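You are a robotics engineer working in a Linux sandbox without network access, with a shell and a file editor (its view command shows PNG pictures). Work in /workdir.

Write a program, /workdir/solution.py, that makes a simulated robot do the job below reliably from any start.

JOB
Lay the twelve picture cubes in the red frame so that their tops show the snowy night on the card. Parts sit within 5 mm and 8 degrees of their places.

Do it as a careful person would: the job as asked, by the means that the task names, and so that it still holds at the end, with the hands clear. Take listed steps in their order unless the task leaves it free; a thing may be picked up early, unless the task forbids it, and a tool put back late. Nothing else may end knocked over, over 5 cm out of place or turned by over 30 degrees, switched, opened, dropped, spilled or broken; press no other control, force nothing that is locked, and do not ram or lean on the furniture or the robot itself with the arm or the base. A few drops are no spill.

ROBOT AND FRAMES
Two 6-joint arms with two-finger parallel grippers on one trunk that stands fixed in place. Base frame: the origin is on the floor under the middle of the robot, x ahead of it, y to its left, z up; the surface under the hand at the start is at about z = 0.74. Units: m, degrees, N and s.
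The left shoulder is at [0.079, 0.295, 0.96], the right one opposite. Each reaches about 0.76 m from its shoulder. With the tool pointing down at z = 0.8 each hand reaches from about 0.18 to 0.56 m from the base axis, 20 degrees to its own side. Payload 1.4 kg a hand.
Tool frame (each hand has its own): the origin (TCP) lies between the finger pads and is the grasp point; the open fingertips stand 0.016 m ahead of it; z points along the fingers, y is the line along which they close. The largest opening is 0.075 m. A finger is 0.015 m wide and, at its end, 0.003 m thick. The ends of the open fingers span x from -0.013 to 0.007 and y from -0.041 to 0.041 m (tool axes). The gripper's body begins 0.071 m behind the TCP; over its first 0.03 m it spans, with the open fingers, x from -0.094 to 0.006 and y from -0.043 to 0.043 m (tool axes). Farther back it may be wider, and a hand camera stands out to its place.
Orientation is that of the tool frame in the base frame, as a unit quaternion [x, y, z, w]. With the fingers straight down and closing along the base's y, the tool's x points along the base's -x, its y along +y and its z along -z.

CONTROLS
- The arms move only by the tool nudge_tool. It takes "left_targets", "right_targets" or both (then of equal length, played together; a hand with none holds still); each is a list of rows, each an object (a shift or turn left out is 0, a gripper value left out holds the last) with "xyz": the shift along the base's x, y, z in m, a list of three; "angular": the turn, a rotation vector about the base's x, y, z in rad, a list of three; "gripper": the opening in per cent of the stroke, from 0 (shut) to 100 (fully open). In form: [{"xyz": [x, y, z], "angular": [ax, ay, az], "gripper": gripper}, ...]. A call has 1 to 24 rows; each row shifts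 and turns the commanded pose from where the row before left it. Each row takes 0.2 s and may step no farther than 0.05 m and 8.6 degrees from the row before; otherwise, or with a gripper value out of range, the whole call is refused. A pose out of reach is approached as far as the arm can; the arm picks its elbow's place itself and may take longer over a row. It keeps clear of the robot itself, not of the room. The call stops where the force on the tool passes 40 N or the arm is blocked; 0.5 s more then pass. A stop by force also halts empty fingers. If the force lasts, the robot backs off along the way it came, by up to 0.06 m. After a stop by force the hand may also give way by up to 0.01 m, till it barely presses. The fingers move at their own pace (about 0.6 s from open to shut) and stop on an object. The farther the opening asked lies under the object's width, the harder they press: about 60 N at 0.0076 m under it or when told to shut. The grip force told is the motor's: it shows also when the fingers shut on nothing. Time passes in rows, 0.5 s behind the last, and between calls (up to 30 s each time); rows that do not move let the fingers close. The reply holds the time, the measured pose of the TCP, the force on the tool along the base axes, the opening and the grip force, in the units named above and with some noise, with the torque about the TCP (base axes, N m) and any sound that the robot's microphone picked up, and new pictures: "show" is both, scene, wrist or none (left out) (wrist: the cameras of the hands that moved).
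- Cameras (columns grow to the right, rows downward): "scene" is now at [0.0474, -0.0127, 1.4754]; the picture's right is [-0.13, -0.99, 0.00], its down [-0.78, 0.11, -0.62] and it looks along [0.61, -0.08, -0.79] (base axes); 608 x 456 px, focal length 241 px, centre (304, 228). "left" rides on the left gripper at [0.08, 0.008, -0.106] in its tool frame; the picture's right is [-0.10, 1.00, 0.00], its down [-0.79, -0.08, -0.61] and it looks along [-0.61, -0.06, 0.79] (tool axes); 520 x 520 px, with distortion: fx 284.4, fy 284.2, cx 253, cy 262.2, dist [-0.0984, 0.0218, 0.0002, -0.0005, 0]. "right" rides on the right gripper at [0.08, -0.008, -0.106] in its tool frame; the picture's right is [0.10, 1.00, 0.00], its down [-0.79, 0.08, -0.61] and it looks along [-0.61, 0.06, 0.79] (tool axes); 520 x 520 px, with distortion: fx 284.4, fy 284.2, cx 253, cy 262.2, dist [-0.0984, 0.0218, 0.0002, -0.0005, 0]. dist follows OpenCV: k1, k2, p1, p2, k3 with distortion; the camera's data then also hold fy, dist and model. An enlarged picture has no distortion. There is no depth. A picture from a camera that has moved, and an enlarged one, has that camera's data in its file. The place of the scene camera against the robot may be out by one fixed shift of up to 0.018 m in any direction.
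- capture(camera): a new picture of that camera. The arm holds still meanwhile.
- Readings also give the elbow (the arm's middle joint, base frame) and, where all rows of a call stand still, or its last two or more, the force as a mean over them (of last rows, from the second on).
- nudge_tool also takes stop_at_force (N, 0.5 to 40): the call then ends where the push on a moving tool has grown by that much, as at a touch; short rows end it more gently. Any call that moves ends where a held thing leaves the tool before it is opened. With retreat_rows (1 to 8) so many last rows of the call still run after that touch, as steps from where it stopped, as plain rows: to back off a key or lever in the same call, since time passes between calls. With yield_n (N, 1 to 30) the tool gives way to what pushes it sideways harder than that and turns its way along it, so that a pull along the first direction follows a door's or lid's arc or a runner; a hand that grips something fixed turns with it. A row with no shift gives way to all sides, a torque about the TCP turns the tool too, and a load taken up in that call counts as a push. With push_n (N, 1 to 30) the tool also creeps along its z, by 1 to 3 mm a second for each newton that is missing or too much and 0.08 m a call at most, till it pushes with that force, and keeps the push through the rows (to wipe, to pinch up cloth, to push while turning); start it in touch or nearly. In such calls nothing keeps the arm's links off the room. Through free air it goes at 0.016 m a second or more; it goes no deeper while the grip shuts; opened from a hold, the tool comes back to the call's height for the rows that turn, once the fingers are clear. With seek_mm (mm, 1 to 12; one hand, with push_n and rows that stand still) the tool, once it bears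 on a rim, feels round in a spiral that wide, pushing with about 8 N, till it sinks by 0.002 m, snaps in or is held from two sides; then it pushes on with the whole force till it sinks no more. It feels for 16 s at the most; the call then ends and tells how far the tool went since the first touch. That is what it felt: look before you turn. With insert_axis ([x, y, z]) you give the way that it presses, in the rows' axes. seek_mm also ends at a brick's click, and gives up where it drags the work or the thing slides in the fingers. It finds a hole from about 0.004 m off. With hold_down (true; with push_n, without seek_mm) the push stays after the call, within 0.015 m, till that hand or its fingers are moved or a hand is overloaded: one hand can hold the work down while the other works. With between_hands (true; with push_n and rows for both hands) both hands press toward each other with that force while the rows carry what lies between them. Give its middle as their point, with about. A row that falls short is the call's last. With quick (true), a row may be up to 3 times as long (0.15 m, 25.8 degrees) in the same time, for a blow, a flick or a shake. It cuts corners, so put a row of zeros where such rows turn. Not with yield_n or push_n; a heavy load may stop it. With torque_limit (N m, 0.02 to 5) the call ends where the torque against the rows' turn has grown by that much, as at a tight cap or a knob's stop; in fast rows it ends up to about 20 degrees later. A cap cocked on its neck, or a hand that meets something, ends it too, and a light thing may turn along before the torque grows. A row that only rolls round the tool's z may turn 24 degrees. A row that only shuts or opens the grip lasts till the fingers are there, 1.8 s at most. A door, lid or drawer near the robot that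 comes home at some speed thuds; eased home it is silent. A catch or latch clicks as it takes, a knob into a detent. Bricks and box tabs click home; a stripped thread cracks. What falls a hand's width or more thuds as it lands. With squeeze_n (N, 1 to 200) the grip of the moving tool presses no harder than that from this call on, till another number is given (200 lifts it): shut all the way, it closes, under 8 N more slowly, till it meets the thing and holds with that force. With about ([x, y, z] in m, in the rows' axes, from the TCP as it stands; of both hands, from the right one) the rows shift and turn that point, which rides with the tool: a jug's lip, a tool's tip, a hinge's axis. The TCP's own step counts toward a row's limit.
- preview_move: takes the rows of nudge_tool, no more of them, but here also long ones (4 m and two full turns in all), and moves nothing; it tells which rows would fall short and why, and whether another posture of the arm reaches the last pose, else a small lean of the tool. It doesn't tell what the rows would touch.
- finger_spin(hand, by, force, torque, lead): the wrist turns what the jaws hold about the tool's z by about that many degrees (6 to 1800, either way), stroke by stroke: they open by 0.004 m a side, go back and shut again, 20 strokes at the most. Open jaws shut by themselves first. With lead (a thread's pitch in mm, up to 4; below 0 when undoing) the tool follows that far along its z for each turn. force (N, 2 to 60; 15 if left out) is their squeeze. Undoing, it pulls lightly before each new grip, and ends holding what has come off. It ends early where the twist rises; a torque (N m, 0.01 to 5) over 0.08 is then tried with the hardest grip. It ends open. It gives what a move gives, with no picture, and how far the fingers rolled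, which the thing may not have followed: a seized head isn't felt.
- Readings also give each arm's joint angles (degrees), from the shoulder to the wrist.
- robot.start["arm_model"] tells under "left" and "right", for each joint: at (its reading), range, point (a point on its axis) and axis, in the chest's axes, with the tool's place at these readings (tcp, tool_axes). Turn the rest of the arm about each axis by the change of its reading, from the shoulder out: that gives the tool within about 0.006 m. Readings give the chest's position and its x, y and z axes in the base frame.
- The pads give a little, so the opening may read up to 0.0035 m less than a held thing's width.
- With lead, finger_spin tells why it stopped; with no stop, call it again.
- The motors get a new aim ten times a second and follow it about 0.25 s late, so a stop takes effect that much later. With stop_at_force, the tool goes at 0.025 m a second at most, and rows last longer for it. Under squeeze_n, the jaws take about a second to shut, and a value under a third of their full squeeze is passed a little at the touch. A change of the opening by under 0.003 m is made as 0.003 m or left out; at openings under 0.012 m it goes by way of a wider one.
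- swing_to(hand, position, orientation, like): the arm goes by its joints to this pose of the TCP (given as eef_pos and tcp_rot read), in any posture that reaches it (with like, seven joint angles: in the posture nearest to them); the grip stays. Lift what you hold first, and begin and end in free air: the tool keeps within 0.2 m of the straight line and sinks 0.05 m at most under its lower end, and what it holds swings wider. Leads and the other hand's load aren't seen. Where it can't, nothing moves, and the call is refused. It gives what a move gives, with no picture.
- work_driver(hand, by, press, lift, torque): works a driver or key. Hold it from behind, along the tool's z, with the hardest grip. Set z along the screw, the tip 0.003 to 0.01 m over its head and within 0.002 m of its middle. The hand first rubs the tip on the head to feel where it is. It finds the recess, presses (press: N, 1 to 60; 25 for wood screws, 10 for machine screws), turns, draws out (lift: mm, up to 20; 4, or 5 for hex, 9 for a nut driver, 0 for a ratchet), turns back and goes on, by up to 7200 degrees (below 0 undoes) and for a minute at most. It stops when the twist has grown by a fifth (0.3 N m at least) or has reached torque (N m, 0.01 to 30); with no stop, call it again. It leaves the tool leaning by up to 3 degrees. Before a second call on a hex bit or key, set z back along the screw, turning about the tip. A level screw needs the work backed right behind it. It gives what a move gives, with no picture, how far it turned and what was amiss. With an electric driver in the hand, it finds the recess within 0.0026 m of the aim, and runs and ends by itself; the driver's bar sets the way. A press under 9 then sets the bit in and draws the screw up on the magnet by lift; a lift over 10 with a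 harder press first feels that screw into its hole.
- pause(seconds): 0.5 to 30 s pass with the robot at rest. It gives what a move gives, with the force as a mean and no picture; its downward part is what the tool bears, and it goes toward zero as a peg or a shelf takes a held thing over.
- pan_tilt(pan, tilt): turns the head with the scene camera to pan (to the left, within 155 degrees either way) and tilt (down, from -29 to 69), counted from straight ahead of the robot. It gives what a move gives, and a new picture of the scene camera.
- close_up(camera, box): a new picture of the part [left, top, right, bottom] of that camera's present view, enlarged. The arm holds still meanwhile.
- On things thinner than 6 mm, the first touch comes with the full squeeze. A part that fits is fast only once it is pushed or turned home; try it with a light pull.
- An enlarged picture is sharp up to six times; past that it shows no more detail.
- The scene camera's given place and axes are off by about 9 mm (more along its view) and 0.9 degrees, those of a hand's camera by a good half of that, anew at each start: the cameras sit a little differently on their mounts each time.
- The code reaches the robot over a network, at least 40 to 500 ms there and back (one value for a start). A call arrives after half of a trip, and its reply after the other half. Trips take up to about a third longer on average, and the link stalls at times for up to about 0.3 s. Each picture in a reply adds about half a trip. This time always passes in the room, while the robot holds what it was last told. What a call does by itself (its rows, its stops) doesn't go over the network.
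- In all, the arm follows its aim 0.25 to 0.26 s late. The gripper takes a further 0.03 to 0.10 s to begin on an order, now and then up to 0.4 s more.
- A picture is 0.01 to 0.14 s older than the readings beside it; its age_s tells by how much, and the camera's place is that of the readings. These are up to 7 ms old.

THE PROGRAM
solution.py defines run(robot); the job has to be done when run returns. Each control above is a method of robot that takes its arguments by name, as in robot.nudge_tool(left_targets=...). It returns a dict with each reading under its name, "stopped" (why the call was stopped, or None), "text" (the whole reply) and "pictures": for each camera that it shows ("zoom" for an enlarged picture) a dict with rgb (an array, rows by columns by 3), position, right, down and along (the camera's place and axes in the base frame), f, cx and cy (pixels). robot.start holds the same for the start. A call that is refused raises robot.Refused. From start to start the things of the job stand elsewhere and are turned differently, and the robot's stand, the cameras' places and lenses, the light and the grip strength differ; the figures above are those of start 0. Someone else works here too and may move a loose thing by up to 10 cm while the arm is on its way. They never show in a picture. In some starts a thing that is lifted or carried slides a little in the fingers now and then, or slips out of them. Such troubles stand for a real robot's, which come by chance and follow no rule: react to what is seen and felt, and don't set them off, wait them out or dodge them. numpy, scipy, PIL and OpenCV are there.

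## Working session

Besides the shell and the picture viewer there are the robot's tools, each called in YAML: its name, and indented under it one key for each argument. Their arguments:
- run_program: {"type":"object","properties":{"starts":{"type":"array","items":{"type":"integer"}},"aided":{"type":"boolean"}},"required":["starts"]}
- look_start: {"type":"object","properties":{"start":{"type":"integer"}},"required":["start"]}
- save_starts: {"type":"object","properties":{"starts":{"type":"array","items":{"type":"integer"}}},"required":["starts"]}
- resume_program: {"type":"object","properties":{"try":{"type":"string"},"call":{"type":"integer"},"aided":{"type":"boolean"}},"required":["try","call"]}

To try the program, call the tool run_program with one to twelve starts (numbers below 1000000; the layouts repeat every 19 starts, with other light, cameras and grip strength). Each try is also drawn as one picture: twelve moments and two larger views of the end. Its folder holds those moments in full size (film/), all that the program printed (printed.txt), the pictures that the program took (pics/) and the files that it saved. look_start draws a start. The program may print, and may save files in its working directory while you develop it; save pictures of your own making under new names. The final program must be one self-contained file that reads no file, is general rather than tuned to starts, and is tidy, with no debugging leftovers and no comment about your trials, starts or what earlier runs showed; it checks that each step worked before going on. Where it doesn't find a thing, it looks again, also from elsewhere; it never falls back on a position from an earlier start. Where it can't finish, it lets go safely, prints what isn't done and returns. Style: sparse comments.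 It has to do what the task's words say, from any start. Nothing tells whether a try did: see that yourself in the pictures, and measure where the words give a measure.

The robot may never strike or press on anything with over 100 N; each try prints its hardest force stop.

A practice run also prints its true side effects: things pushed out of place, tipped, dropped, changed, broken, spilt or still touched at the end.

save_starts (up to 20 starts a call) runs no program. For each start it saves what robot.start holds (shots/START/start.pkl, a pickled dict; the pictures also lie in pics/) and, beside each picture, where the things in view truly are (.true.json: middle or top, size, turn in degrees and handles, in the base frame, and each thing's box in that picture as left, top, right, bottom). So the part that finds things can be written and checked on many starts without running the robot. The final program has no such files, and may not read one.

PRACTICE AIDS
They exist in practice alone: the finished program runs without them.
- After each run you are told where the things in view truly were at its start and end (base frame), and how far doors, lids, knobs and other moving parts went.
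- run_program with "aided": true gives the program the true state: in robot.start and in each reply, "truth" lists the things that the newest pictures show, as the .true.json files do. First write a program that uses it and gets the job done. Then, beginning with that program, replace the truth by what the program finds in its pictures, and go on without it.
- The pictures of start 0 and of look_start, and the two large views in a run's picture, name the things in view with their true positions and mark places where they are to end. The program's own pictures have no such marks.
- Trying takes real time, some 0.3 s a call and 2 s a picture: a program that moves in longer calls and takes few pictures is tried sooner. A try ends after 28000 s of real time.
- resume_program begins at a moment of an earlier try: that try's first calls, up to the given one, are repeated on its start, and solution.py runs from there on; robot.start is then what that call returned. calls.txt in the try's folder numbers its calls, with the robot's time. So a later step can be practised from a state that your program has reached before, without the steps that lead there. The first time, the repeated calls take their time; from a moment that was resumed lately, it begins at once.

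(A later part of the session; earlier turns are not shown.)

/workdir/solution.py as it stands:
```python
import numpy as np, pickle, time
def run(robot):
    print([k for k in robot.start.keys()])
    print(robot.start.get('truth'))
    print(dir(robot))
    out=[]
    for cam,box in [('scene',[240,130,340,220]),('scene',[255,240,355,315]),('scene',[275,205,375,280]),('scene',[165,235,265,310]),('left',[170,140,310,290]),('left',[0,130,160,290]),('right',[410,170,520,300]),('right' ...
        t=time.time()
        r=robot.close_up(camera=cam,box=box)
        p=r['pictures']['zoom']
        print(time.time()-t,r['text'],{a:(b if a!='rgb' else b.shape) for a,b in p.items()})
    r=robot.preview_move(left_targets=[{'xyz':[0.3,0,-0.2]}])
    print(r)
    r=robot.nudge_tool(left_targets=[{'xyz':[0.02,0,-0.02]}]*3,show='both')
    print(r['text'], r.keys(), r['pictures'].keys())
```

View /workdir/runs/003_start0/film.png

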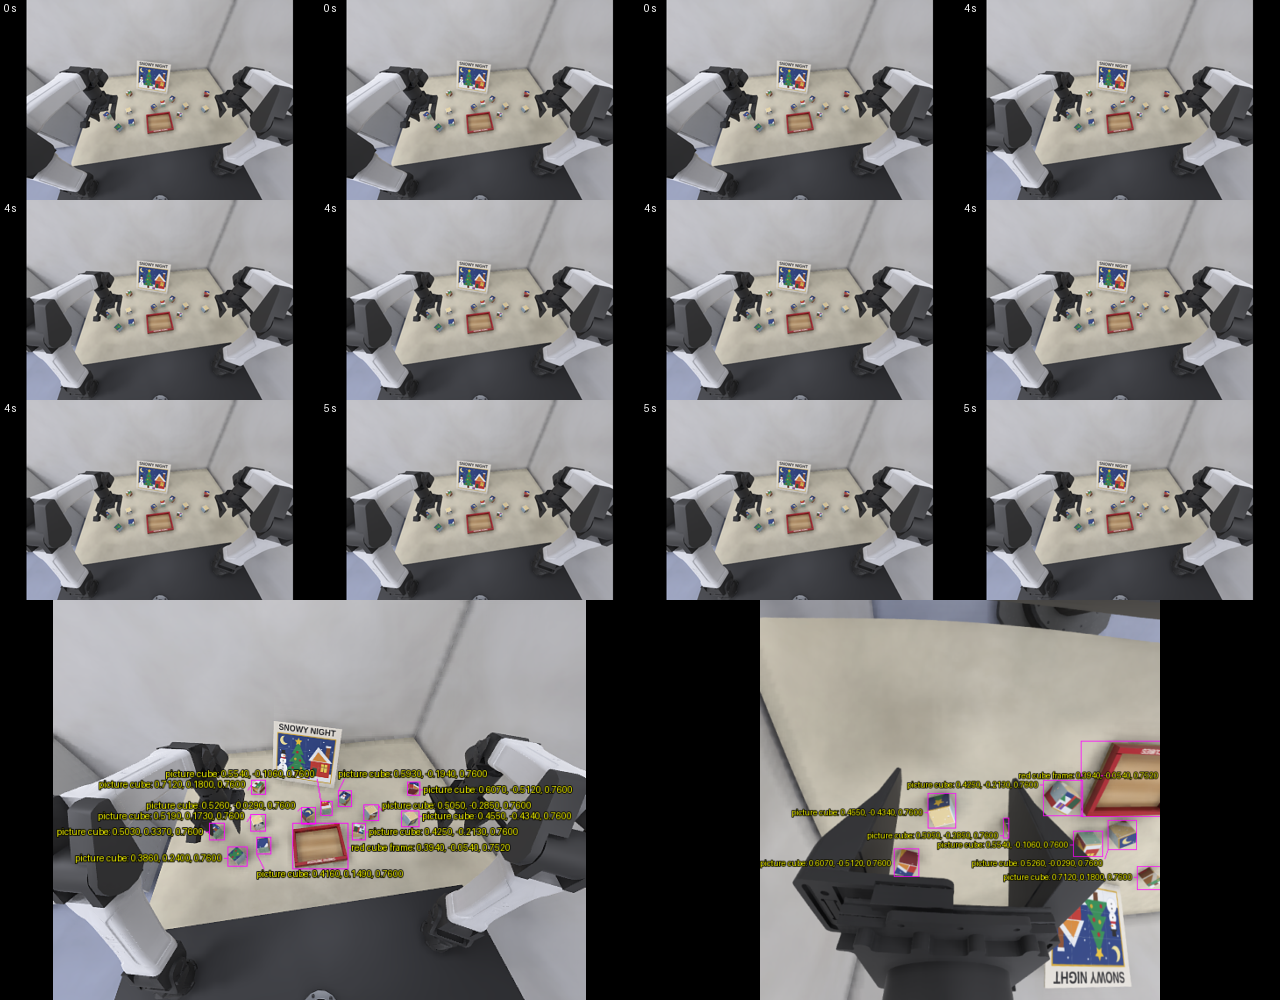

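```bash
cd /workdir; cat > mont.py <<'E'
import sys, cv2, numpy as np
def mont(files,out,cols=3,scale=1.0,label=True):
    ims=[cv2.imread(f) if isinstance(f,str) else f for f in files]
    if scale!=1: ims=[cv2.resize(i,None,fx=scale,fy=scale,interpolation=cv2.INTER_AREA if scale<1 else cv2.INTER_CUBIC) for i in ims]
    h=max(i.shape[0] for i in ims); w=max(i.shape[1] for i in ims)
    cols=min(cols,len(ims))
    rows=(len(ims)+cols-1)//cols
    M=np.zeros((rows*h,cols*w,3),np.uint8)
    for k,i in enumerate(ims):
        y,x=(k//cols)*h,(k%cols)*w
        M[y:y+i.shape[0],x:x+i.shape[1]]=i
        if label and isinstance(files[k],str): cv2.putText(M,files[k].split('/')[-1][:-4],(x+3,y+14),0,0.45,(0,0,255),1)
    cv2.imwrite(out,M)
if __name__=='__main__':
    mont(sys.argv[4:],sys.argv[1],int(sys.argv[2]),float(sys.argv[3]))
E
python3 mont.py v/a.png 2 1 runs/003_start0/pics/00[1-4]_zoom.png; python3 mont.py v/b.png 3 1 runs/003_start0/pics/00[5-9]_zoom.png runs/003_start0/pics/011_left.png
```

```text
(no output)
```

View /workdir/v/a.png

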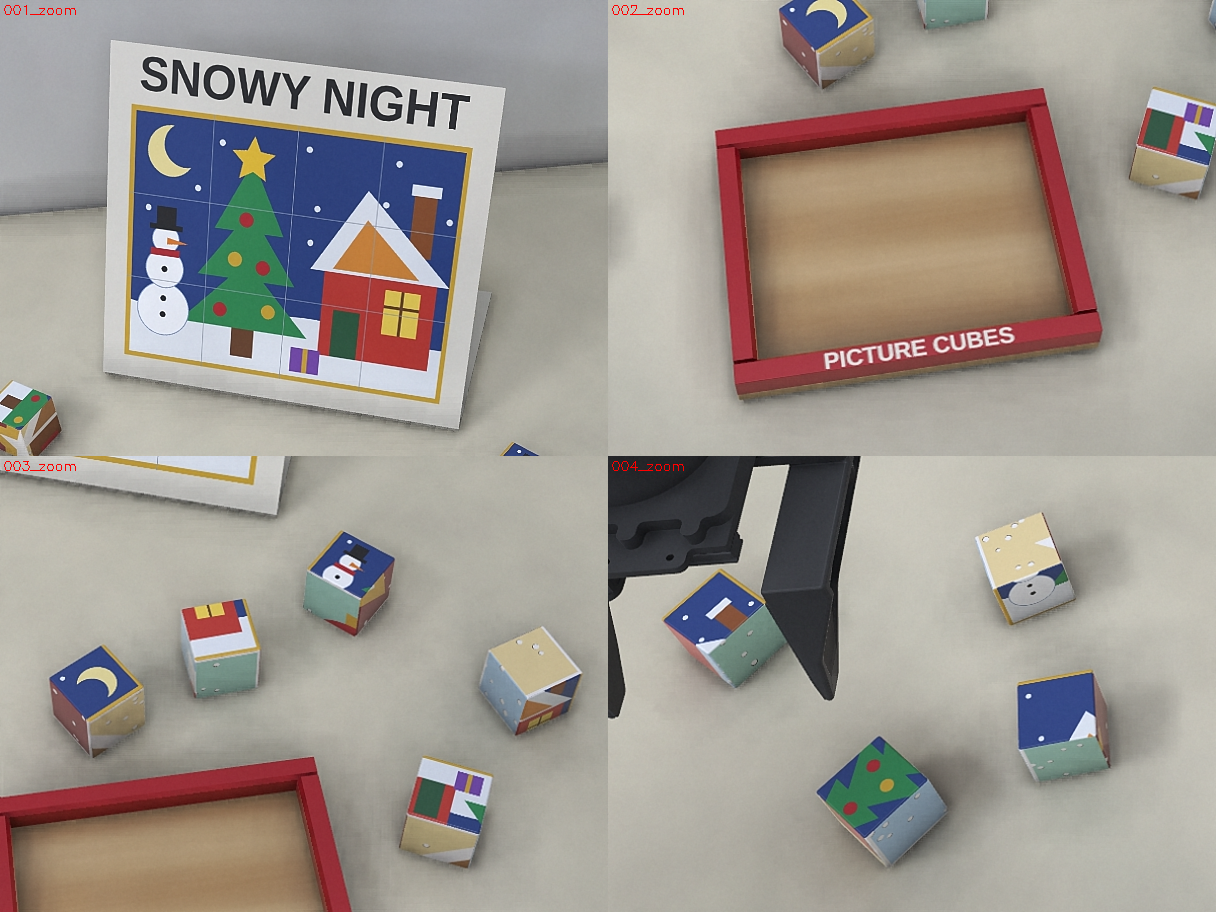

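View /workdir/v/b.png

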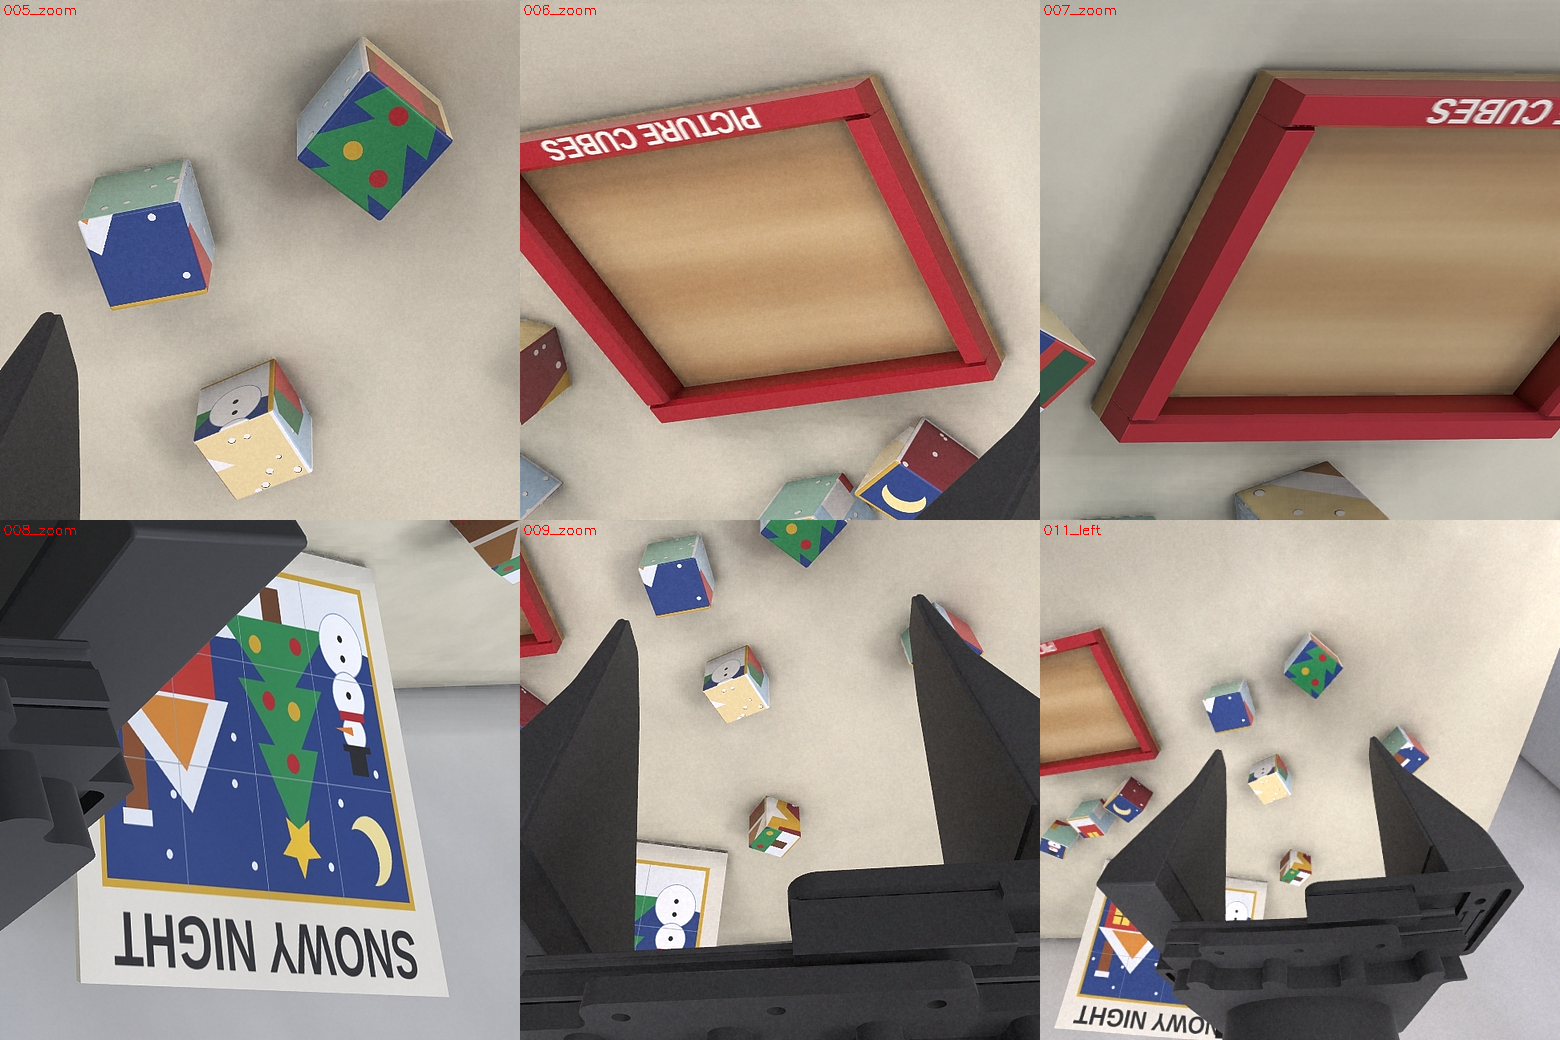

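```bash
cd /workdir; cat > t1.py <<'E'
import pickle, numpy as np, json
from scipy.spatial.transform import Rotation as Ro
np.set_printoptions(precision=4,suppress=True,linewidth=160)
for s in [0,5]:
  d=pickle.load(open(f'shots/{s}/start.pkl','rb'))
  for h in ['left','right']:
    m=d['arm_model'][h]
    P=np.array(m['point']);A=np.array(m['axis']);q=np.radians(m['at'])
    tcp=np.array(m['tcp']);Rt=np.array(m['tool_axes']).T
    for i in range(7):
        if np.linalg.norm(A[i])<.5: continue
        R=Ro.from_rotvec(-q[i]*A[i]/np.linalg.norm(A[i])).as_matrix()
        for j in range(i+1,7):
            P[j]=P[i]+R@(P[j]-P[i]);A[j]=R@A[j]
        tcp=P[i]+R@(tcp-P[i]);Rt=R@Rt
    print(h);print(np.hstack([P,A]));print(tcp);print(Rt)
for s in range(19):
    t=json.load(open(f'shots/{s}/pics/000_scene.true.json'))['things']
    d=pickle.load(open(f'shots/{s}/start.pkl','rb'))
    print(s,[(x['centre'][:2],x['yaw']) for x in t if x['tilt']==90],[x for x in t if 'card' in x['name']], d['left_eef_pos'],d['right_eef_pos'],d['chest position'])
E
python3 t1.py
```

```text
left
[[ 0.06    0.3    -0.0409  0.      0.     -1.    ]
 [ 0.08    0.3    -0.      0.0001  1.      0.    ]
 [ 0.08    0.3    -0.      0.      0.      0.    ]
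 [ 0.08    0.3     0.264   0.0001  1.     -0.    ]
 [ 0.02    0.3     0.509   0.0001  1.     -0.    ]
 [-0.0195  0.3     0.583  -1.      0.0001 -0.0001]
 [ 0.02    0.2646  0.583   0.0001  1.     -0.    ]]
[0.064  0.1337 0.583 ]
[[ 1.      0.     -0.0001]
 [ 0.     -0.     -1.    ]
 [ 0.0001  1.      0.    ]]
right
[[ 0.06   -0.3    -0.0409  0.      0.      1.    ]
 [ 0.08   -0.3     0.     -0.0001  1.      0.    ]
 [ 0.08   -0.3     0.      0.      0.      0.    ]
 [ 0.08   -0.3     0.264  -0.0001  1.      0.    ]
 [ 0.02   -0.3     0.509  -0.0001  1.     -0.    ]
 [-0.0195 -0.3     0.583   1.      0.0001 -0.    ]
 [ 0.0199 -0.2647  0.5831 -0.      1.      0.0001]]
[ 0.0639 -0.1337  0.583 ]
[[ 1.     -0.     -0.    ]
 [ 0.      0.0001  1.    ]
 [-0.0001 -1.      0.0001]]
left
[[ 0.06    0.3    -0.0409  0.      0.     -1.    ]
 [ 0.08    0.3    -0.     -0.0001  1.      0.    ]
 [ 0.08    0.3    -0.      0.      0.      0.    ]
 [ 0.08    0.3     0.264  -0.0001  1.     -0.    ]
 [ 0.02    0.3     0.509  -0.0001  1.     -0.    ]
 [-0.0194  0.3     0.583  -1.     -0.0001  0.0001]
 [ 0.02    0.2647  0.5829  0.      1.      0.0001]]
[0.064  0.1337 0.5829]
[[ 1.      0.0001 -0.    ]
 [-0.      0.     -1.    ]
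 [-0.0001  1.     -0.0001]]
right
[[ 0.06   -0.3    -0.0409  0.      0.      1.    ]
 [ 0.08   -0.3     0.     -0.0001  1.      0.    ]
 [ 0.08   -0.3     0.      0.      0.      0.    ]
 [ 0.08   -0.3     0.264  -0.0001  1.      0.    ]
 [ 0.0201 -0.3     0.509  -0.0001  1.     -0.    ]
 [-0.0194 -0.3     0.583   1.      0.0001 -0.0001]
 [ 0.0201 -0.2647  0.583  -0.0001  1.     -0.    ]]
[ 0.0641 -0.1337  0.583 ]
[[ 1.     -0.     -0.0001]
 [ 0.     -0.      1.    ]
 [ 0.     -1.     -0.    ]]
0 [([0.455, -0.434], -73.0), ([0.505, -0.285], -71.0), ([0.519, 0.173], -72.0)] [] [0.3271, 0.2239, 0.9993] [0.2796, -0.4343, 0.9577] [-0.0001, 0.0002, 0.96]
1 [([0.415, -0.372], -99.0), ([0.535, -0.384], -93.0), ([0.641, 0.118], -96.0)] [] [0.3193, 0.1043, 0.9601] [0.2492, -0.477, 1.0199] [-0.0001, 0.0001, 0.96]
2 [([0.3, -0.365], -122.0), ([0.428, -0.298], -125.0), ([0.458, 0.143], -124.0)] [] [0.2897, 0.414, 0.9564] [0.314, -0.2389, 0.9951] [0.0001, -0.0002, 0.9598]
3 [([0.299, -0.34], -120.0), ([0.372, -0.356], -108.0), ([0.462, 0.203], -96.0)] [] [0.2572, 0.0915, 1.0204] [0.3057, -0.1344, 0.9602] [-0.0001, -0.0001, 0.9599]
4 [([0.488, -0.465], -93.0), ([0.327, -0.293], -75.0), ([0.347, 0.098], -111.0)] [] [0.3395, 0.2026, 0.9603] [0.2762, -0.4469, 1.0181] [-0.0001, 0.0001, 0.9601]
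5 [([0.357, -0.351], -116.0), ([0.426, -0.122], -65.0), ([0.505, 0.157], -84.0)] [] [0.3251, 0.2229, 0.9603] [0.2943, -0.4141, 0.9577] [0.0, 0.0, 0.96]
6 [([0.337, -0.427], -58.0), ([0.503, -0.433], -122.0), ([0.364, -0.037], -133.0)] [{'name': 'picture card', 'centre': [0.744, -0.225, 0.855], 'size': [0.3, 0.168, 0.231], 'yaw': -73.0, 'tilt': 0, 'foot_top_z': [0.74, 0.971], 'box': [249, 72, 332, 179]}] [0.2662, 0.0574, 0.961] [0.3312, -0.2162, 0.9604] [0.0001, 0.0, 0.96]
7 [([0.449, -0.569], -101.0), ([0.349, -0.387], -64.0), ([0.539, 0.0], -113.0)] [] [0.2711, 0.0438, 0.9611] [0.3044, -0.2452, 0.9802] [-0.0001, -0.0001, 0.9601]
8 [([0.528, -0.286], -91.0), ([0.395, -0.287], -103.0), ([0.336, 0.251], -69.0)] [] [0.3526, 0.1782, 0.959] [0.2787, -0.4357, 0.9562] [0.0, -0.0, 0.9599]
9 [([0.555, -0.356], -117.0), ([0.481, -0.213], -58.0), ([0.492, 0.165], -115.0)] [] [0.3139, 0.2408, 1.0251] [0.301, -0.3937, 0.9562] [-0.0001, -0.0, 0.96]
10 [([0.335, -0.405], -98.0), ([0.454, -0.372], -72.0), ([0.485, 0.167], -101.0)] [] [0.3484, 0.1868, 0.9596] [0.2659, -0.4572, 1.0142] [0.0001, 0.0, 0.96]
11 [([0.448, -0.292], -114.0), ([0.543, -0.223], -111.0), ([0.42, 0.199], -59.0)] [] [0.3057, 0.2515, 1.0259] [0.3198, -0.0973, 0.9603] [0.0, 0.0001, 0.96]
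12 [([0.35, -0.223], -61.0), ([0.527, -0.245], -61.0), ([0.421, 0.331], -64.0)] [] [0.3347, 0.2102, 0.9594] [0.2972, -0.4097, 0.9874] [0.0002, -0.0001, 0.9599]
13 [([0.317, -0.356], -88.0), ([0.338, -0.285], -120.0), ([0.36, 0.136], -130.0)] [] [0.3768, 0.1973, 0.9594] [0.268, -0.4562, 0.9777] [0.0002, 0.0003, 0.96]
14 [([0.323, -0.385], -66.0), ([0.465, -0.368], -69.0), ([0.356, 0.068], -112.0)] [] [0.3024, 0.1441, 0.9603] [0.2999, -0.145, 0.96] [-0.0001, 0.0, 0.9601]
15 [([0.5, -0.273], -105.0), ([0.348, -0.286], -112.0), ([0.377, 0.215], -119.0)] [] [0.3398, 0.2028, 0.9599] [0.2831, -0.4375, 0.9581] [0.0001, -0.0001, 0.9601]
16 [([0.377, -0.317], -69.0), ([0.362, -0.237], -100.0), ([0.512, 0.226], -76.0)] [{'name': 'picture card', 'centre': [0.697, -0.072, 0.855], 'size': [0.3, 0.168, 0.231], 'yaw': -84.0, 'tilt': 0, 'foot_top_z': [0.74, 0.971], 'box': [260, 61, 371, 167]}] [0.3111, 0.1215, 0.9604] [0.3032, -0.1362, 0.9604] [-0.0001, 0.0002, 0.96]
17 [([0.421, -0.407], -76.0), ([0.5, -0.29], -58.0), ([0.502, 0.198], -63.0)] [] [0.2745, 0.4466, 1.0182] [0.3007, -0.1424, 1.0229] [0.0001, -0.0001, 0.96]
18 [([0.451, -0.471], -133.0), ([0.442, -0.367], -78.0), ([0.44, 0.091], -123.0)] [] [0.3045, 0.1336, 0.9603] [0.2722, -0.4491, 0.9582] [0.0002, -0.0002, 0.9599]
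```

```bash
cd /workdir; cat > t2.py <<'E'
import json,cv2,numpy as np
im=cv2.imread('runs/003_start0/pics/002_zoom.png');c=json.load(open('runs/003_start0/pics/002_zoom.json'))
# outer top corners
px=np.array([[107.5,130.5],[436.5,88.5],[493.5,315.5],[126,387.5]],np.float32)
W=np.array([[-93.5,73.5],[93.5,73.5],[93.5,-73.5],[-93.5,-73.5]],np.float32)
s=5
H=cv2.getPerspectiveTransform(px,(W*[1,-1]*s+[550,450]).astype(np.float32))
o=cv2.warpPerspective(im,H,(1100,900),flags=cv2.INTER_CUBIC)
for x in [-81.5,81.5]: cv2.line(o,(int(550+x*s),0),(int(550+x*s),200),(0,255,0),1);cv2.line(o,(int(550+x*s),700),(int(550+x*s),900),(0,255,0),1)
for y in [-61.5,61.5]: cv2.line(o,(0,int(450+y*s)),(200,int(450+y*s)),(0,255,0),1);cv2.line(o,(900,int(450+y*s)),(1100,int(450+y*s)),(0,255,0),1)
cv2.imwrite('v/a.png',o)
E
python3 t2.py
```

```text
(no output)
```

View /workdir/v/a.png

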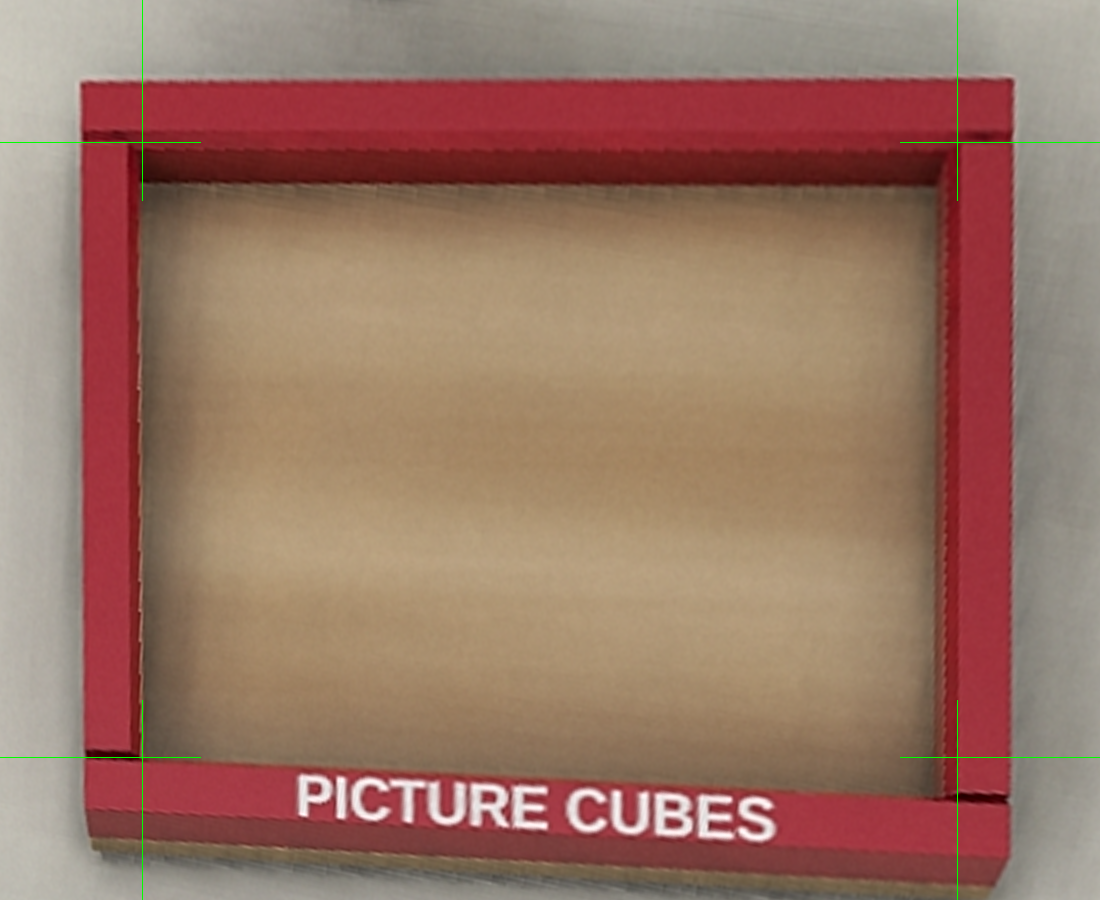

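```bash
mkdir -p /workdir/src; cd /workdir; cat > src/kin0.py <<'E'
import math
import numpy as np
import cv2
from scipy.spatial.transform import Rotation

def rot(v):
    return cv2.Rodrigues(np.asarray(v, float))[0]
def rotvec(R):
    return Rotation.from_matrix(R).as_rotvec()
def pose(R=None, p=(0, 0, 0)):
    T = np.eye(4)
    if R is not None: T[:3, :3] = R
    T[:3, 3] = p
    return T
def inv(T):
    return pose(T[:3, :3].T, -T[:3, :3].T @ T[:3, 3])
def rz(a): return rot([0,0,a])
def ry(a): return rot([0,a,0])
def rx(a): return rot([a,0,0])
LO=np.radians([-148,-88,2,-88,2,-118]); HI=np.radians([173,118,175,88,178,118])
def fk(side,q,frames=False):
    s=-side  # +1 right
    T=pose(rz(s*q[0]),[0.06,0.3*side,0.96]); F=[T]
    T=T@pose(ry(q[1]),[0.02,0,0]);F.append(T)
    T=T@pose(ry(q[2]),[0,0,0.264]);F.append(T)
    T=T@pose(ry(q[3]),[-0.06,0,0.245]);F.append(T)
    T=T@pose(rx(s*q[4]),[0,0,0.074]);F.append(T)
    T=T@pose(ry(q[5]));F.append(T)
    T=T@pose(rx(-s*np.pi/2),[0.044,s*0.1663,0])
    return (T,F) if frames else T
def ik(side,T):
    s=-side
    R=T[:3,:3];W=T[:3,3]-0.044*R[:,0]-0.1663*R[:,2]-[0.06,0.3*side,0.96]
    phi=math.atan2(W[1],W[0]);Rl=rz(-phi)@R;z=Rl[:,2]
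    a=math.atan2(z[0],z[2])%(2*np.pi);q5=math.acos(np.clip(s*z[1],-1,1))
    u=math.hypot(W[0],W[1])-0.02-0.074*math.sin(a);v=W[2]-0.074*math.cos(a)
    L1,L2,b=0.264,math.hypot(0.06,0.245),math.atan2(0.06,0.245)
    c=(u*u+v*v-L1*L1-L2*L2)/(2*L1*L2)
    if abs(c)>1: return None
    e=math.acos(c);q2=math.atan2(u,v)-math.atan2(L2*math.sin(e),L1+L2*c)
    q3=e+b;q4=a-q2-q3
    x=(ry(a)@rx(s*q5)).T@Rl[:,0]
    return np.array([s*phi,q2,q3,q4,q5,math.atan2(-x[2],x[0])])
DOWN=np.diag([-1.,1,-1])
class Arm:
    def __init__(s,robot,name):
        s.robot=robot;s.name=name;s.side=1 if name=='left' else -1
        s.read(robot.start);s.cmd=s.T.copy()
    def read(s,r):
        s.r=r
        s.T=pose(Rotation.from_quat(r[s.name+'_tcp_rot']).as_matrix(),r[s.name+'_eef_pos'])
        s.q=np.radians(np.delete(r[s.name+'_joint angles'],2))
    def play(s,Ts,grip=None,**kw):
        rows=[];c=s.cmd
        for T in Ts:
            rows.append({'xyz':(T[:3,3]-c[:3,3]).tolist(),'angular':rotvec(T[:3,:3]@c[:3,:3].T).tolist()});c=T
            if grip is not None: rows[-1]['gripper']=grip
        for i in range(0,len(rows),24):
            r=s.robot.nudge_tool(**{s.name+'_targets':rows[i:i+24]},**kw);s.read(r)
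            if r['stopped']: print('STOP',r['stopped'])
        s.cmd=c.copy()
        return r
    def line(s,T,step=0.04,n=None,**kw):
        d=T[:3,3]-s.cmd[:3,3];w=rotvec(T[:3,:3]@s.cmd[:3,:3].T)
        n=n or int(max(np.linalg.norm(d)/step,np.linalg.norm(w)/0.14))+1
        return s.play([pose(rot(w*k/n)@s.cmd[:3,:3],s.cmd[:3,3]+d*k/n) for k in range(1,n+1)],**kw)
    def joint(s,T,**kw):
        q0=ik(s.side,s.cmd);q1=ik(s.side,T)
        for n in range(1,200):
            Ts=[fk(s.side,q0+(q1-q0)*k/n) for k in range(n+1)]
            if all(np.linalg.norm(a[:3,3]-b[:3,3])<0.045 and np.linalg.norm(rotvec(a[:3,:3]@b[:3,:3].T))<0.14 for a,b in zip(Ts,Ts[1:])): break
        return s.play(Ts[1:],**kw)
    def err(s):
        return np.round((s.T[:3,3]-s.cmd[:3,3])*1000,1),np.round(np.degrees(rotvec(s.T[:3,:3]@s.cmd[:3,:3].T)),2)
class Rec:
    def __init__(s,robot):
        s._r=robot;s.start=robot.start;s.Refused=robot.Refused;s.log=[('start',{},robot.start)]
    def __getattr__(s,n):
        f=getattr(s._r,n)
        def g(**kw):
            r=f(**kw);s.log.append((n,kw,r));return r
        return g
    def save(s):
        import pickle
        L=[(n,kw,{**r,'pictures':{c:{k:v for k,v in p.items() if k!='rgb'} for c,p in r.get('pictures',{}).items()}}) for n,kw,r in s.log]
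        pickle.dump(L,open('log.pkl','wb'))
E
cat > t1.py <<'E'
import sys;sys.path.insert(0,'src')
from kin0 import *
import pickle
np.set_printoptions(precision=4,suppress=True,linewidth=160)
for st in [0,5,9]:
  d=pickle.load(open(f'shots/{st}/start.pkl','rb'))
  for h,s in [('left',1),('right',-1)]:
    q=np.radians(np.delete(d['arm_model'][h]['at'],2));T=fk(s,q)
    print(T[:3,3]-d[h+'_eef_pos'],Rotation.from_matrix(T[:3,:3]).as_quat(),d[h+'_tcp_rot'],np.degrees(ik(s,T)-q))
E
python3 t1.py
cat > src/e1.py <<'E'
def run(robot):
    robot=Rec(robot)
    try: main(robot)
    finally: robot.save()
def main(robot):
    import time
    np.set_printoptions(suppress=True,linewidth=200)
    L,R=Arm(robot,'left'),Arm(robot,'right')
    fr=[t for t in robot.start['truth'] if 'frame' in t['name']][0];c=np.array(fr['centre'])
    park=lambda a:a.joint(pose(rz(a.side*0.7)@DOWN,[0.22,a.side*0.46,0.97]))
    t0=time.time()
    for a in (L,R): park(a);print('park',a.err(),time.time()-t0,a.r['time'])
    robot.capture(camera='scene')
    rng=np.random.default_rng(int(abs(c[0]*1000+c[1]*77777)))
    for a in (R,L):
        k=0
        while k<14:
            phi=math.atan2(c[1]-0.3*a.side,c[0]-0.06)
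            Rm=rot(np.r_[rng.normal(0,.3,2),0])@rz(phi+rng.uniform(-1.8,1.8))@DOWN
            d=rng.uniform(0.2,0.27)
            view=Rm@np.array([-0.33,0,0.94])
            cam=c+np.r_[rng.normal(0,.02,2),0]-view*d
            T=pose(Rm,cam-Rm@[0.08,0,-0.106])
            q=ik(a.side,T)
            if q is None or (q<LO+0.1).any() or (q>HI-0.1).any() or q[2]<0.6 or T[2,3]<0.85 or Rm[2,2]>-0.82: continue
            k+=1
            a.joint(T,show='wrist');print(a.name,k,np.degrees(q).round(),a.err(),time.time()-t0,a.r['time'],a.r[a.name+'_contact_force'])
        if a is R:
            a.joint(pose(DOWN,c+[0,0,0.1]),show='wrist');print('base',a.err())
            for i in range(3): a.line(a.cmd);print('zero',a.err())
            for ax in range(3):
                for st in [1]*6+[-1]*6:
                    T=a.cmd.copy();T[ax,3]+=st*0.001;p=a.T[:3,3].copy()
                    a.line(T,show='wrist');print(ax,st,((a.T[:3,3]-p)*1000).round(1),a.err(),a.r[a.name+'_contact_force'])
        park(a)
E
cat src/kin0.py src/e1.py > solution.py
```

```text
[ 0.     -0.0001 -0.    ] [0.0009 1.     0.0045 0.0018] [0.001, 1.0, 0.004, 0.002] [ 0. -0.  0. -0.  0.  0.]
[ 0.0001 -0.0001 -0.    ] [ 0.0009  1.     -0.0062 -0.0054] [0.001, 1.0, -0.006, -0.005] [ 0. -0.  0. -0.  0.  0.]
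[-0.0002  0.0001  0.0002] [ 0.0014  1.     -0.0065  0.0017] [0.002, 1.0, -0.006, 0.002] [ 0. -0.  0. -0.  0.  0.]
[0.0002 0.0002 0.0001] [ 0.0019  1.     -0.0079 -0.0019] [0.002, 1.0, -0.008, -0.002] [-0. -0.  0. -0.  0. -0.]
[-0.      0.0001  0.0001] [0.001  1.     0.0007 0.0024] [0.001, 1.0, 0.001, 0.003] [ 0. -0. -0.  0.  0.  0.]
[0.     0.0001 0.    ] [ 0.0027  1.     -0.0046 -0.0045] [0.003, 1.0, -0.004, -0.004] [ 0. -0. -0.  0.  0.  0.]
```

run_program:
  starts: [0,1]
  aided: true

```text
start 0: the program ran to its end; ended at 129 s after 73 calls; force stops 0; side effects: none; picture: runs/004_start0/film.png
truly, at the start (base frame, m): red cube frame middle [0.394, -0.054, 0.752], turned -89.0 degrees; picture cube middle [0.526, -0.029, 0.76], turned 120.0 degrees; picture cube middle [0.455, -0.434, 0.76], turned -73.0 degrees; picture cube middle [0.416, 0.149, 0.76], turned -86.0 degrees; picture cube middle [0.503, 0.337, 0.76], turned -42.0 degrees; picture cube middle [0.593, -0.194, 0.76], turned -134.0 degrees; picture cube middle [0.386, 0.24, 0.76], turned 44.0 degrees; picture cube middle [0.607, -0.512, 0.76], turned 158.0 degrees; picture cube middle [0.505, -0.285, 0.76], turned -71.0 degrees; picture cube middle [0.519, 0.173, 0.76], turned -72.0 degrees; picture cube middle [0.712, 0.18, 0.76], turned 144.0 degrees; picture cube middle [0.425, -0.213, 0.76], turned 63.0 degrees; picture cube middle [0.554, -0.106, 0.76], turned -86.0 degrees
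truly, at the end (base frame, m): red cube frame middle [0.394, -0.054, 0.752], turned -89.0 degrees; picture cube middle [0.526, -0.029, 0.76], turned 120.0 degrees; picture cube middle [0.455, -0.434, 0.76], turned -73.0 degrees; picture cube middle [0.416, 0.149, 0.76], turned -86.0 degrees; picture cube middle [0.503, 0.337, 0.76], turned -42.0 degrees; picture cube middle [0.593, -0.194, 0.76], turned -134.0 degrees; picture cube middle [0.386, 0.24, 0.76], turned 44.0 degrees; picture cube middle [0.607, -0.512, 0.76], turned 158.0 degrees; picture cube middle [0.505, -0.285, 0.76], turned -71.0 degrees; picture cube middle [0.519, 0.173, 0.76], turned -72.0 degrees; picture cube middle [0.712, 0.18, 0.76], turned 144.0 degrees; picture cube middle [0.425, -0.213, 0.76], turned 63.0 degrees; picture cube middle [0.554, -0.106, 0.76], turned -86.0 degrees
1.15,  0.57, -0.11])) [-2.3, -1.1, -0.4]
2 -1 [0.4 0.2 0.1] (array([-1.2, -0.6, -7. ]), array([-1.15,  0.57, -0.11])) [-0.2, 0.6, 0.8]
2 -1 [ 0.1 -0.1  0.1] (array([-1.1, -0.7, -5.9]), array([-1.15,  0.57, -0.11])) [0.2, 0.4, 0.4]
2 -1 [0.1 0.  0. ] (array([-1. , -0.7, -4.9]), array([-1.03,  0.46, -0.11])) [-0.3, 0.6, 0.0]
2 -1 [-0.2  0.5  0.1] (array([-1.2, -0.2, -3.8]), array([-1.03,  0.46, -0.11])) [2.9, 1.9, 0.4]
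2 -1 [ 0.6 -0.6 -0.1] (array([-0.6, -0.8, -2.9]), array([-1.03,  0.46, -0.23])) [1.9, 1.3, -0.5]
2 -1 [-0.5  0.5 -1.1] (array([-1.1, -0.3, -3. ]), array([-1.03,  0.46, -0.11])) [-0.2, -0.2, -0.2]
left 1 [ 55.  42.  72.  55. 103. -67.] (array([-1.8,  2.5,  2.7]), array([-0.23,  0.39,  0.54])) 75.05345129966736 90.5 [-1.4, 2.2, 0.2]
left 2 [42. 45. 65. 65. 96. 43.] (array([0.2, 0.6, 3.1]), array([ 0.15, -0.36, -0.62])) 77.9141595363617 94.5 [-3.0, 3.6, -0.3]
left 3 [ 55.  36.  81.  49. 101.  16.] (array([-0.8,  0.9, -6.3]), array([0.24, 1.13, 0.59])) 79.52296948432922 96.4 [1.6, -2.2, -0.1]
left 4 [36. 60. 39. 74. 80. 29.] (array([2.3, 0.3, 3.1]), array([ 0.01, -1.1 , -0.28])) 81.26939034461975 98.2 [-6.4, 4.3, -1.4]
left 5 [ 45.  24. 106.  23.  77. -37.] (array([ 2.2,  3. , -3.4]), array([0.87, 0.4 , 1.29])) 83.33205771446228 101.2 [2.6, -1.3, 0.6]
left 6 [ 50.  12. 123.  14.  97.  68.] (array([ 0.5,  0.9, -4.3]), array([ 0.48,  0.69, -0.1 ])) 86.04808759689331 104.6 [2.5, -0.8, 0.7]
left 7 [38. 34. 84. 50. 76. 23.] (array([-1.2,  1. ,  1.1]), array([-0.03, -0.45,  0.42])) 87.94514846801758 106.8 [-4.1, 2.4, -0.8]
left 8 [ 48.  52.  54.  70. 104.  45.] (array([1.2, 1.8, 3.2]), array([-0.65, -0.01, -0.27])) 89.58661675453186 108.6 [-1.4, 1.5, 0.4]
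left 9 [ 44.  23. 112.  12.  98.  81.] (array([ 0.3, -1.6, -4.1]), array([ 1.  ,  0.12, -0.35])) 91.53446841239929 110.8 [2.1, -2.0, 0.2]
left 10 [ 31.  29. 103.  23.  71.  41.] (array([-1. ,  0.2,  0.3]), array([ 0.12, -0.39,  0.31])) 93.31030869483948 112.6 [-1.8, 0.9, -0.9]
left 11 [40. 57. 49. 69. 82. 44.] (array([0.7, 0. , 1.9]), array([-0.57, -0.33, -0.47])) 94.67946887016296 114.1 [-5.9, 4.3, -1.0]
left 12 [36. 40. 80. 55. 81. 58.] (array([ 1. , -0.1, -5.3]), array([ 0.76,  0.24, -0.58])) 95.95950961112976 115.5 [3.6, -2.6, -0.1]
left 13 [ 61.  27. 112.  14. 113. -57.] (array([-0.7,  1.2, -7.3]), array([0.32, 1.03, 0.63])) 99.28950238227844 120.1 [0.9, 0.0, -0.1]
left 14 [39. 50. 62. 53. 75. 44.] (array([ 0.4, -0.1,  1.7]), array([ 0.25, -0.98, -0.75])) 101.95358943939209 124.3 [-4.9, 3.1, 0.5]

start 1: the program ran to its end; ended at 173 s after 73 calls; force stops 0; side effects: none; picture: runs/004_start1/film.png
truly, at the start (base frame, m): red cube frame middle [0.422, -0.089, 0.752], turned -4.0 degrees; picture cube middle [0.415, 0.038, 0.76], turned -115.0 degrees; picture cube middle [0.415, -0.372, 0.76], turned -99.0 degrees; picture cube middle [0.67, -0.072, 0.76], turned 122.0 degrees; picture cube middle [0.377, 0.313, 0.76], turned -6.0 degrees; picture cube middle [0.34, -0.31, 0.76], turned 5.0 degrees; picture cube middle [0.489, 0.059, 0.76], turned 161.0 degrees; picture cube middle [0.548, -0.273, 0.76], turned 4.0 degrees; picture cube middle [0.535, -0.384, 0.76], turned -93.0 degrees; picture cube middle [0.641, 0.118, 0.76], turned -96.0 degrees; picture cube middle [0.515, 0.229, 0.76], turned 149.0 degrees; picture cube middle [0.423, -0.23, 0.76], turned -143.0 degrees; picture cube middle [0.585, -0.183, 0.76],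 turned -12.0 degrees
truly, at the end (base frame, m): red cube frame middle [0.422, -0.089, 0.752], turned -4.0 degrees; picture cube middle [0.415, 0.038, 0.76], turned -115.0 degrees; picture cube middle [0.415, -0.372, 0.76], turned -99.0 degrees; picture cube middle [0.67, -0.072, 0.76], turned 122.0 degrees; picture cube middle [0.377, 0.313, 0.76], turned -6.0 degrees; picture cube middle [0.34, -0.31, 0.76], turned 5.0 degrees; picture cube middle [0.489, 0.059, 0.76], turned 161.0 degrees; picture cube middle [0.548, -0.273, 0.76], turned 4.0 degrees; picture cube middle [0.535, -0.384, 0.76], turned -93.0 degrees; picture cube middle [0.641, 0.118, 0.76], turned -96.0 degrees; picture cube middle [0.515, 0.229, 0.76], turned 149.0 degrees; picture cube middle [0.423, -0.23, 0.76], turned -143.0 degrees; picture cube middle [0.585, -0.183, 0.76], turned -12.0 degrees
.11])) [1.7, 1.5, -0.9]
2 -1 [-0.4  1.2 -0.2] (array([-1.8,  2.1, -7.2]), array([-0.  ,  0.8 ,  0.23])) [1.7, 0.8, -0.1]
2 -1 [ 0.6 -1.3  0. ] (array([-1.2,  0.8, -6.2]), array([-0.11,  0.8 ,  0.11])) [0.8, 0.4, -0.3]
2 -1 [ 0.   0.5 -0.1] (array([-1.2,  1.3, -5.3]), array([-0.  ,  0.69,  0.11])) [1.2, 1.1, -0.1]
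2 -1 [ 0.  -0.3 -0.2] (array([-1.2,  1. , -4.5]), array([-0.11,  0.69,  0.11])) [-1.5, 0.2, -0.3]
2 -1 [ 0.2 -0.3  0. ] (array([-1. ,  0.7, -3.5]), array([-0.11,  0.69,  0.11])) [-0.8, -1.0, -0.2]
2 -1 [-0.4  1.4  0.1] (array([-1.4,  2.1, -2.4]), array([-0.  ,  0.57,  0.23])) [2.4, 1.4, 0.9]
left 1 [42. 39. 80. 52. 98. 93.] (array([-2.5,  1.9,  2.7]), array([-0.48,  0.18, -0.27])) 92.22286176681519 120.9 [-0.2, -0.3, 0.9]
left 2 [35. 55. 59. 49. 68. 46.] (array([-1.9, -0.5,  3.4]), array([ 0.23, -0.23,  0.41])) 94.44764137268066 123.6 [0.0, 0.6, 0.1]
left 3 [51. 44. 72. 42. 98. 31.] (array([-0.6, -0.3, -8.2]), array([0.24, 1.31, 0.53])) 96.62023758888245 126.1 [1.6, -0.4, -0.8]
left 4 [42. 29. 96. 34. 84. 95.] (array([-1.2,  0.4, -6. ]), array([ 0.94,  0.04, -0.35])) 98.79456210136414 129.4 [1.4, -1.2, -0.7]
left 5 [35. 36. 88. 34. 76. 51.] (array([-2.5,  1.6,  1.8]), array([ 0.27, -0.2 ,  0.57])) 100.36922287940979 131.7 [-2.3, 1.6, 0.6]
left 6 [33. 57. 51. 67. 61. 38.] (array([-0.6,  0.2,  2.9]), array([ 0.28, -0.56,  0.26])) 101.97305202484131 133.6 [-3.1, 2.7, -0.6]
left 7 [ 38.  21. 111.  23.  68. -99.] (array([ 0.3, -0.3, -3.8]), array([0.16, 1.12, 0.43])) 105.05397534370422 138.8 [2.6, -1.7, -0.7]
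left 8 [37. 49. 64. 47. 71. 28.] (array([-1.6, -2.6,  4.6]), array([-0.76, -0.56, -0.48])) 108.01402497291565 143.5 [1.2, -1.0, 0.0]
left 9 [  37.   47.   63.   62.   68. -107.] (array([ 0. ,  1.4, -8.5]), array([1.1 , 0.58, 0.38])) 110.5120358467102 148.1 [-0.3, 0.9, -1.1]
left 10 [ 54.  42.  69.  56.  92. -84.] (array([ 0.4,  0.3, -6.3]), array([ 0.43,  1.25, -0.48])) 112.01561093330383 150.0 [0.6, -0.4, -0.7]
left 11 [45. 49. 60. 60. 94. 76.] (array([-1.9, -2.1,  4.4]), array([-0.45, -0.27, -0.64])) 115.59572744369507 155.6 [-3.9, 3.6, -1.2]
left 12 [ 52.  50.  62.  49.  95. -48.] (array([2.8, 0.9, 6.4]), array([-0.84,  0.06,  0.43])) 118.52331137657166 160.2 [-2.4, 3.2, 0.2]
left 13 [43. 59. 45. 66. 87. -3.] (array([ 1.5, -0.2,  3.9]), array([-0.32, -0.85, -0.33])) 120.64837980270386 162.8 [-4.8, 4.8, -1.0]
left 14 [ 56.  26. 113.   9.  96. -89.] (array([ 1.2,  0. , -6.3]), array([0.39, 1.22, 0.22])) 123.29040884971619 166.8 [2.3, -2.9, -1.0]
```

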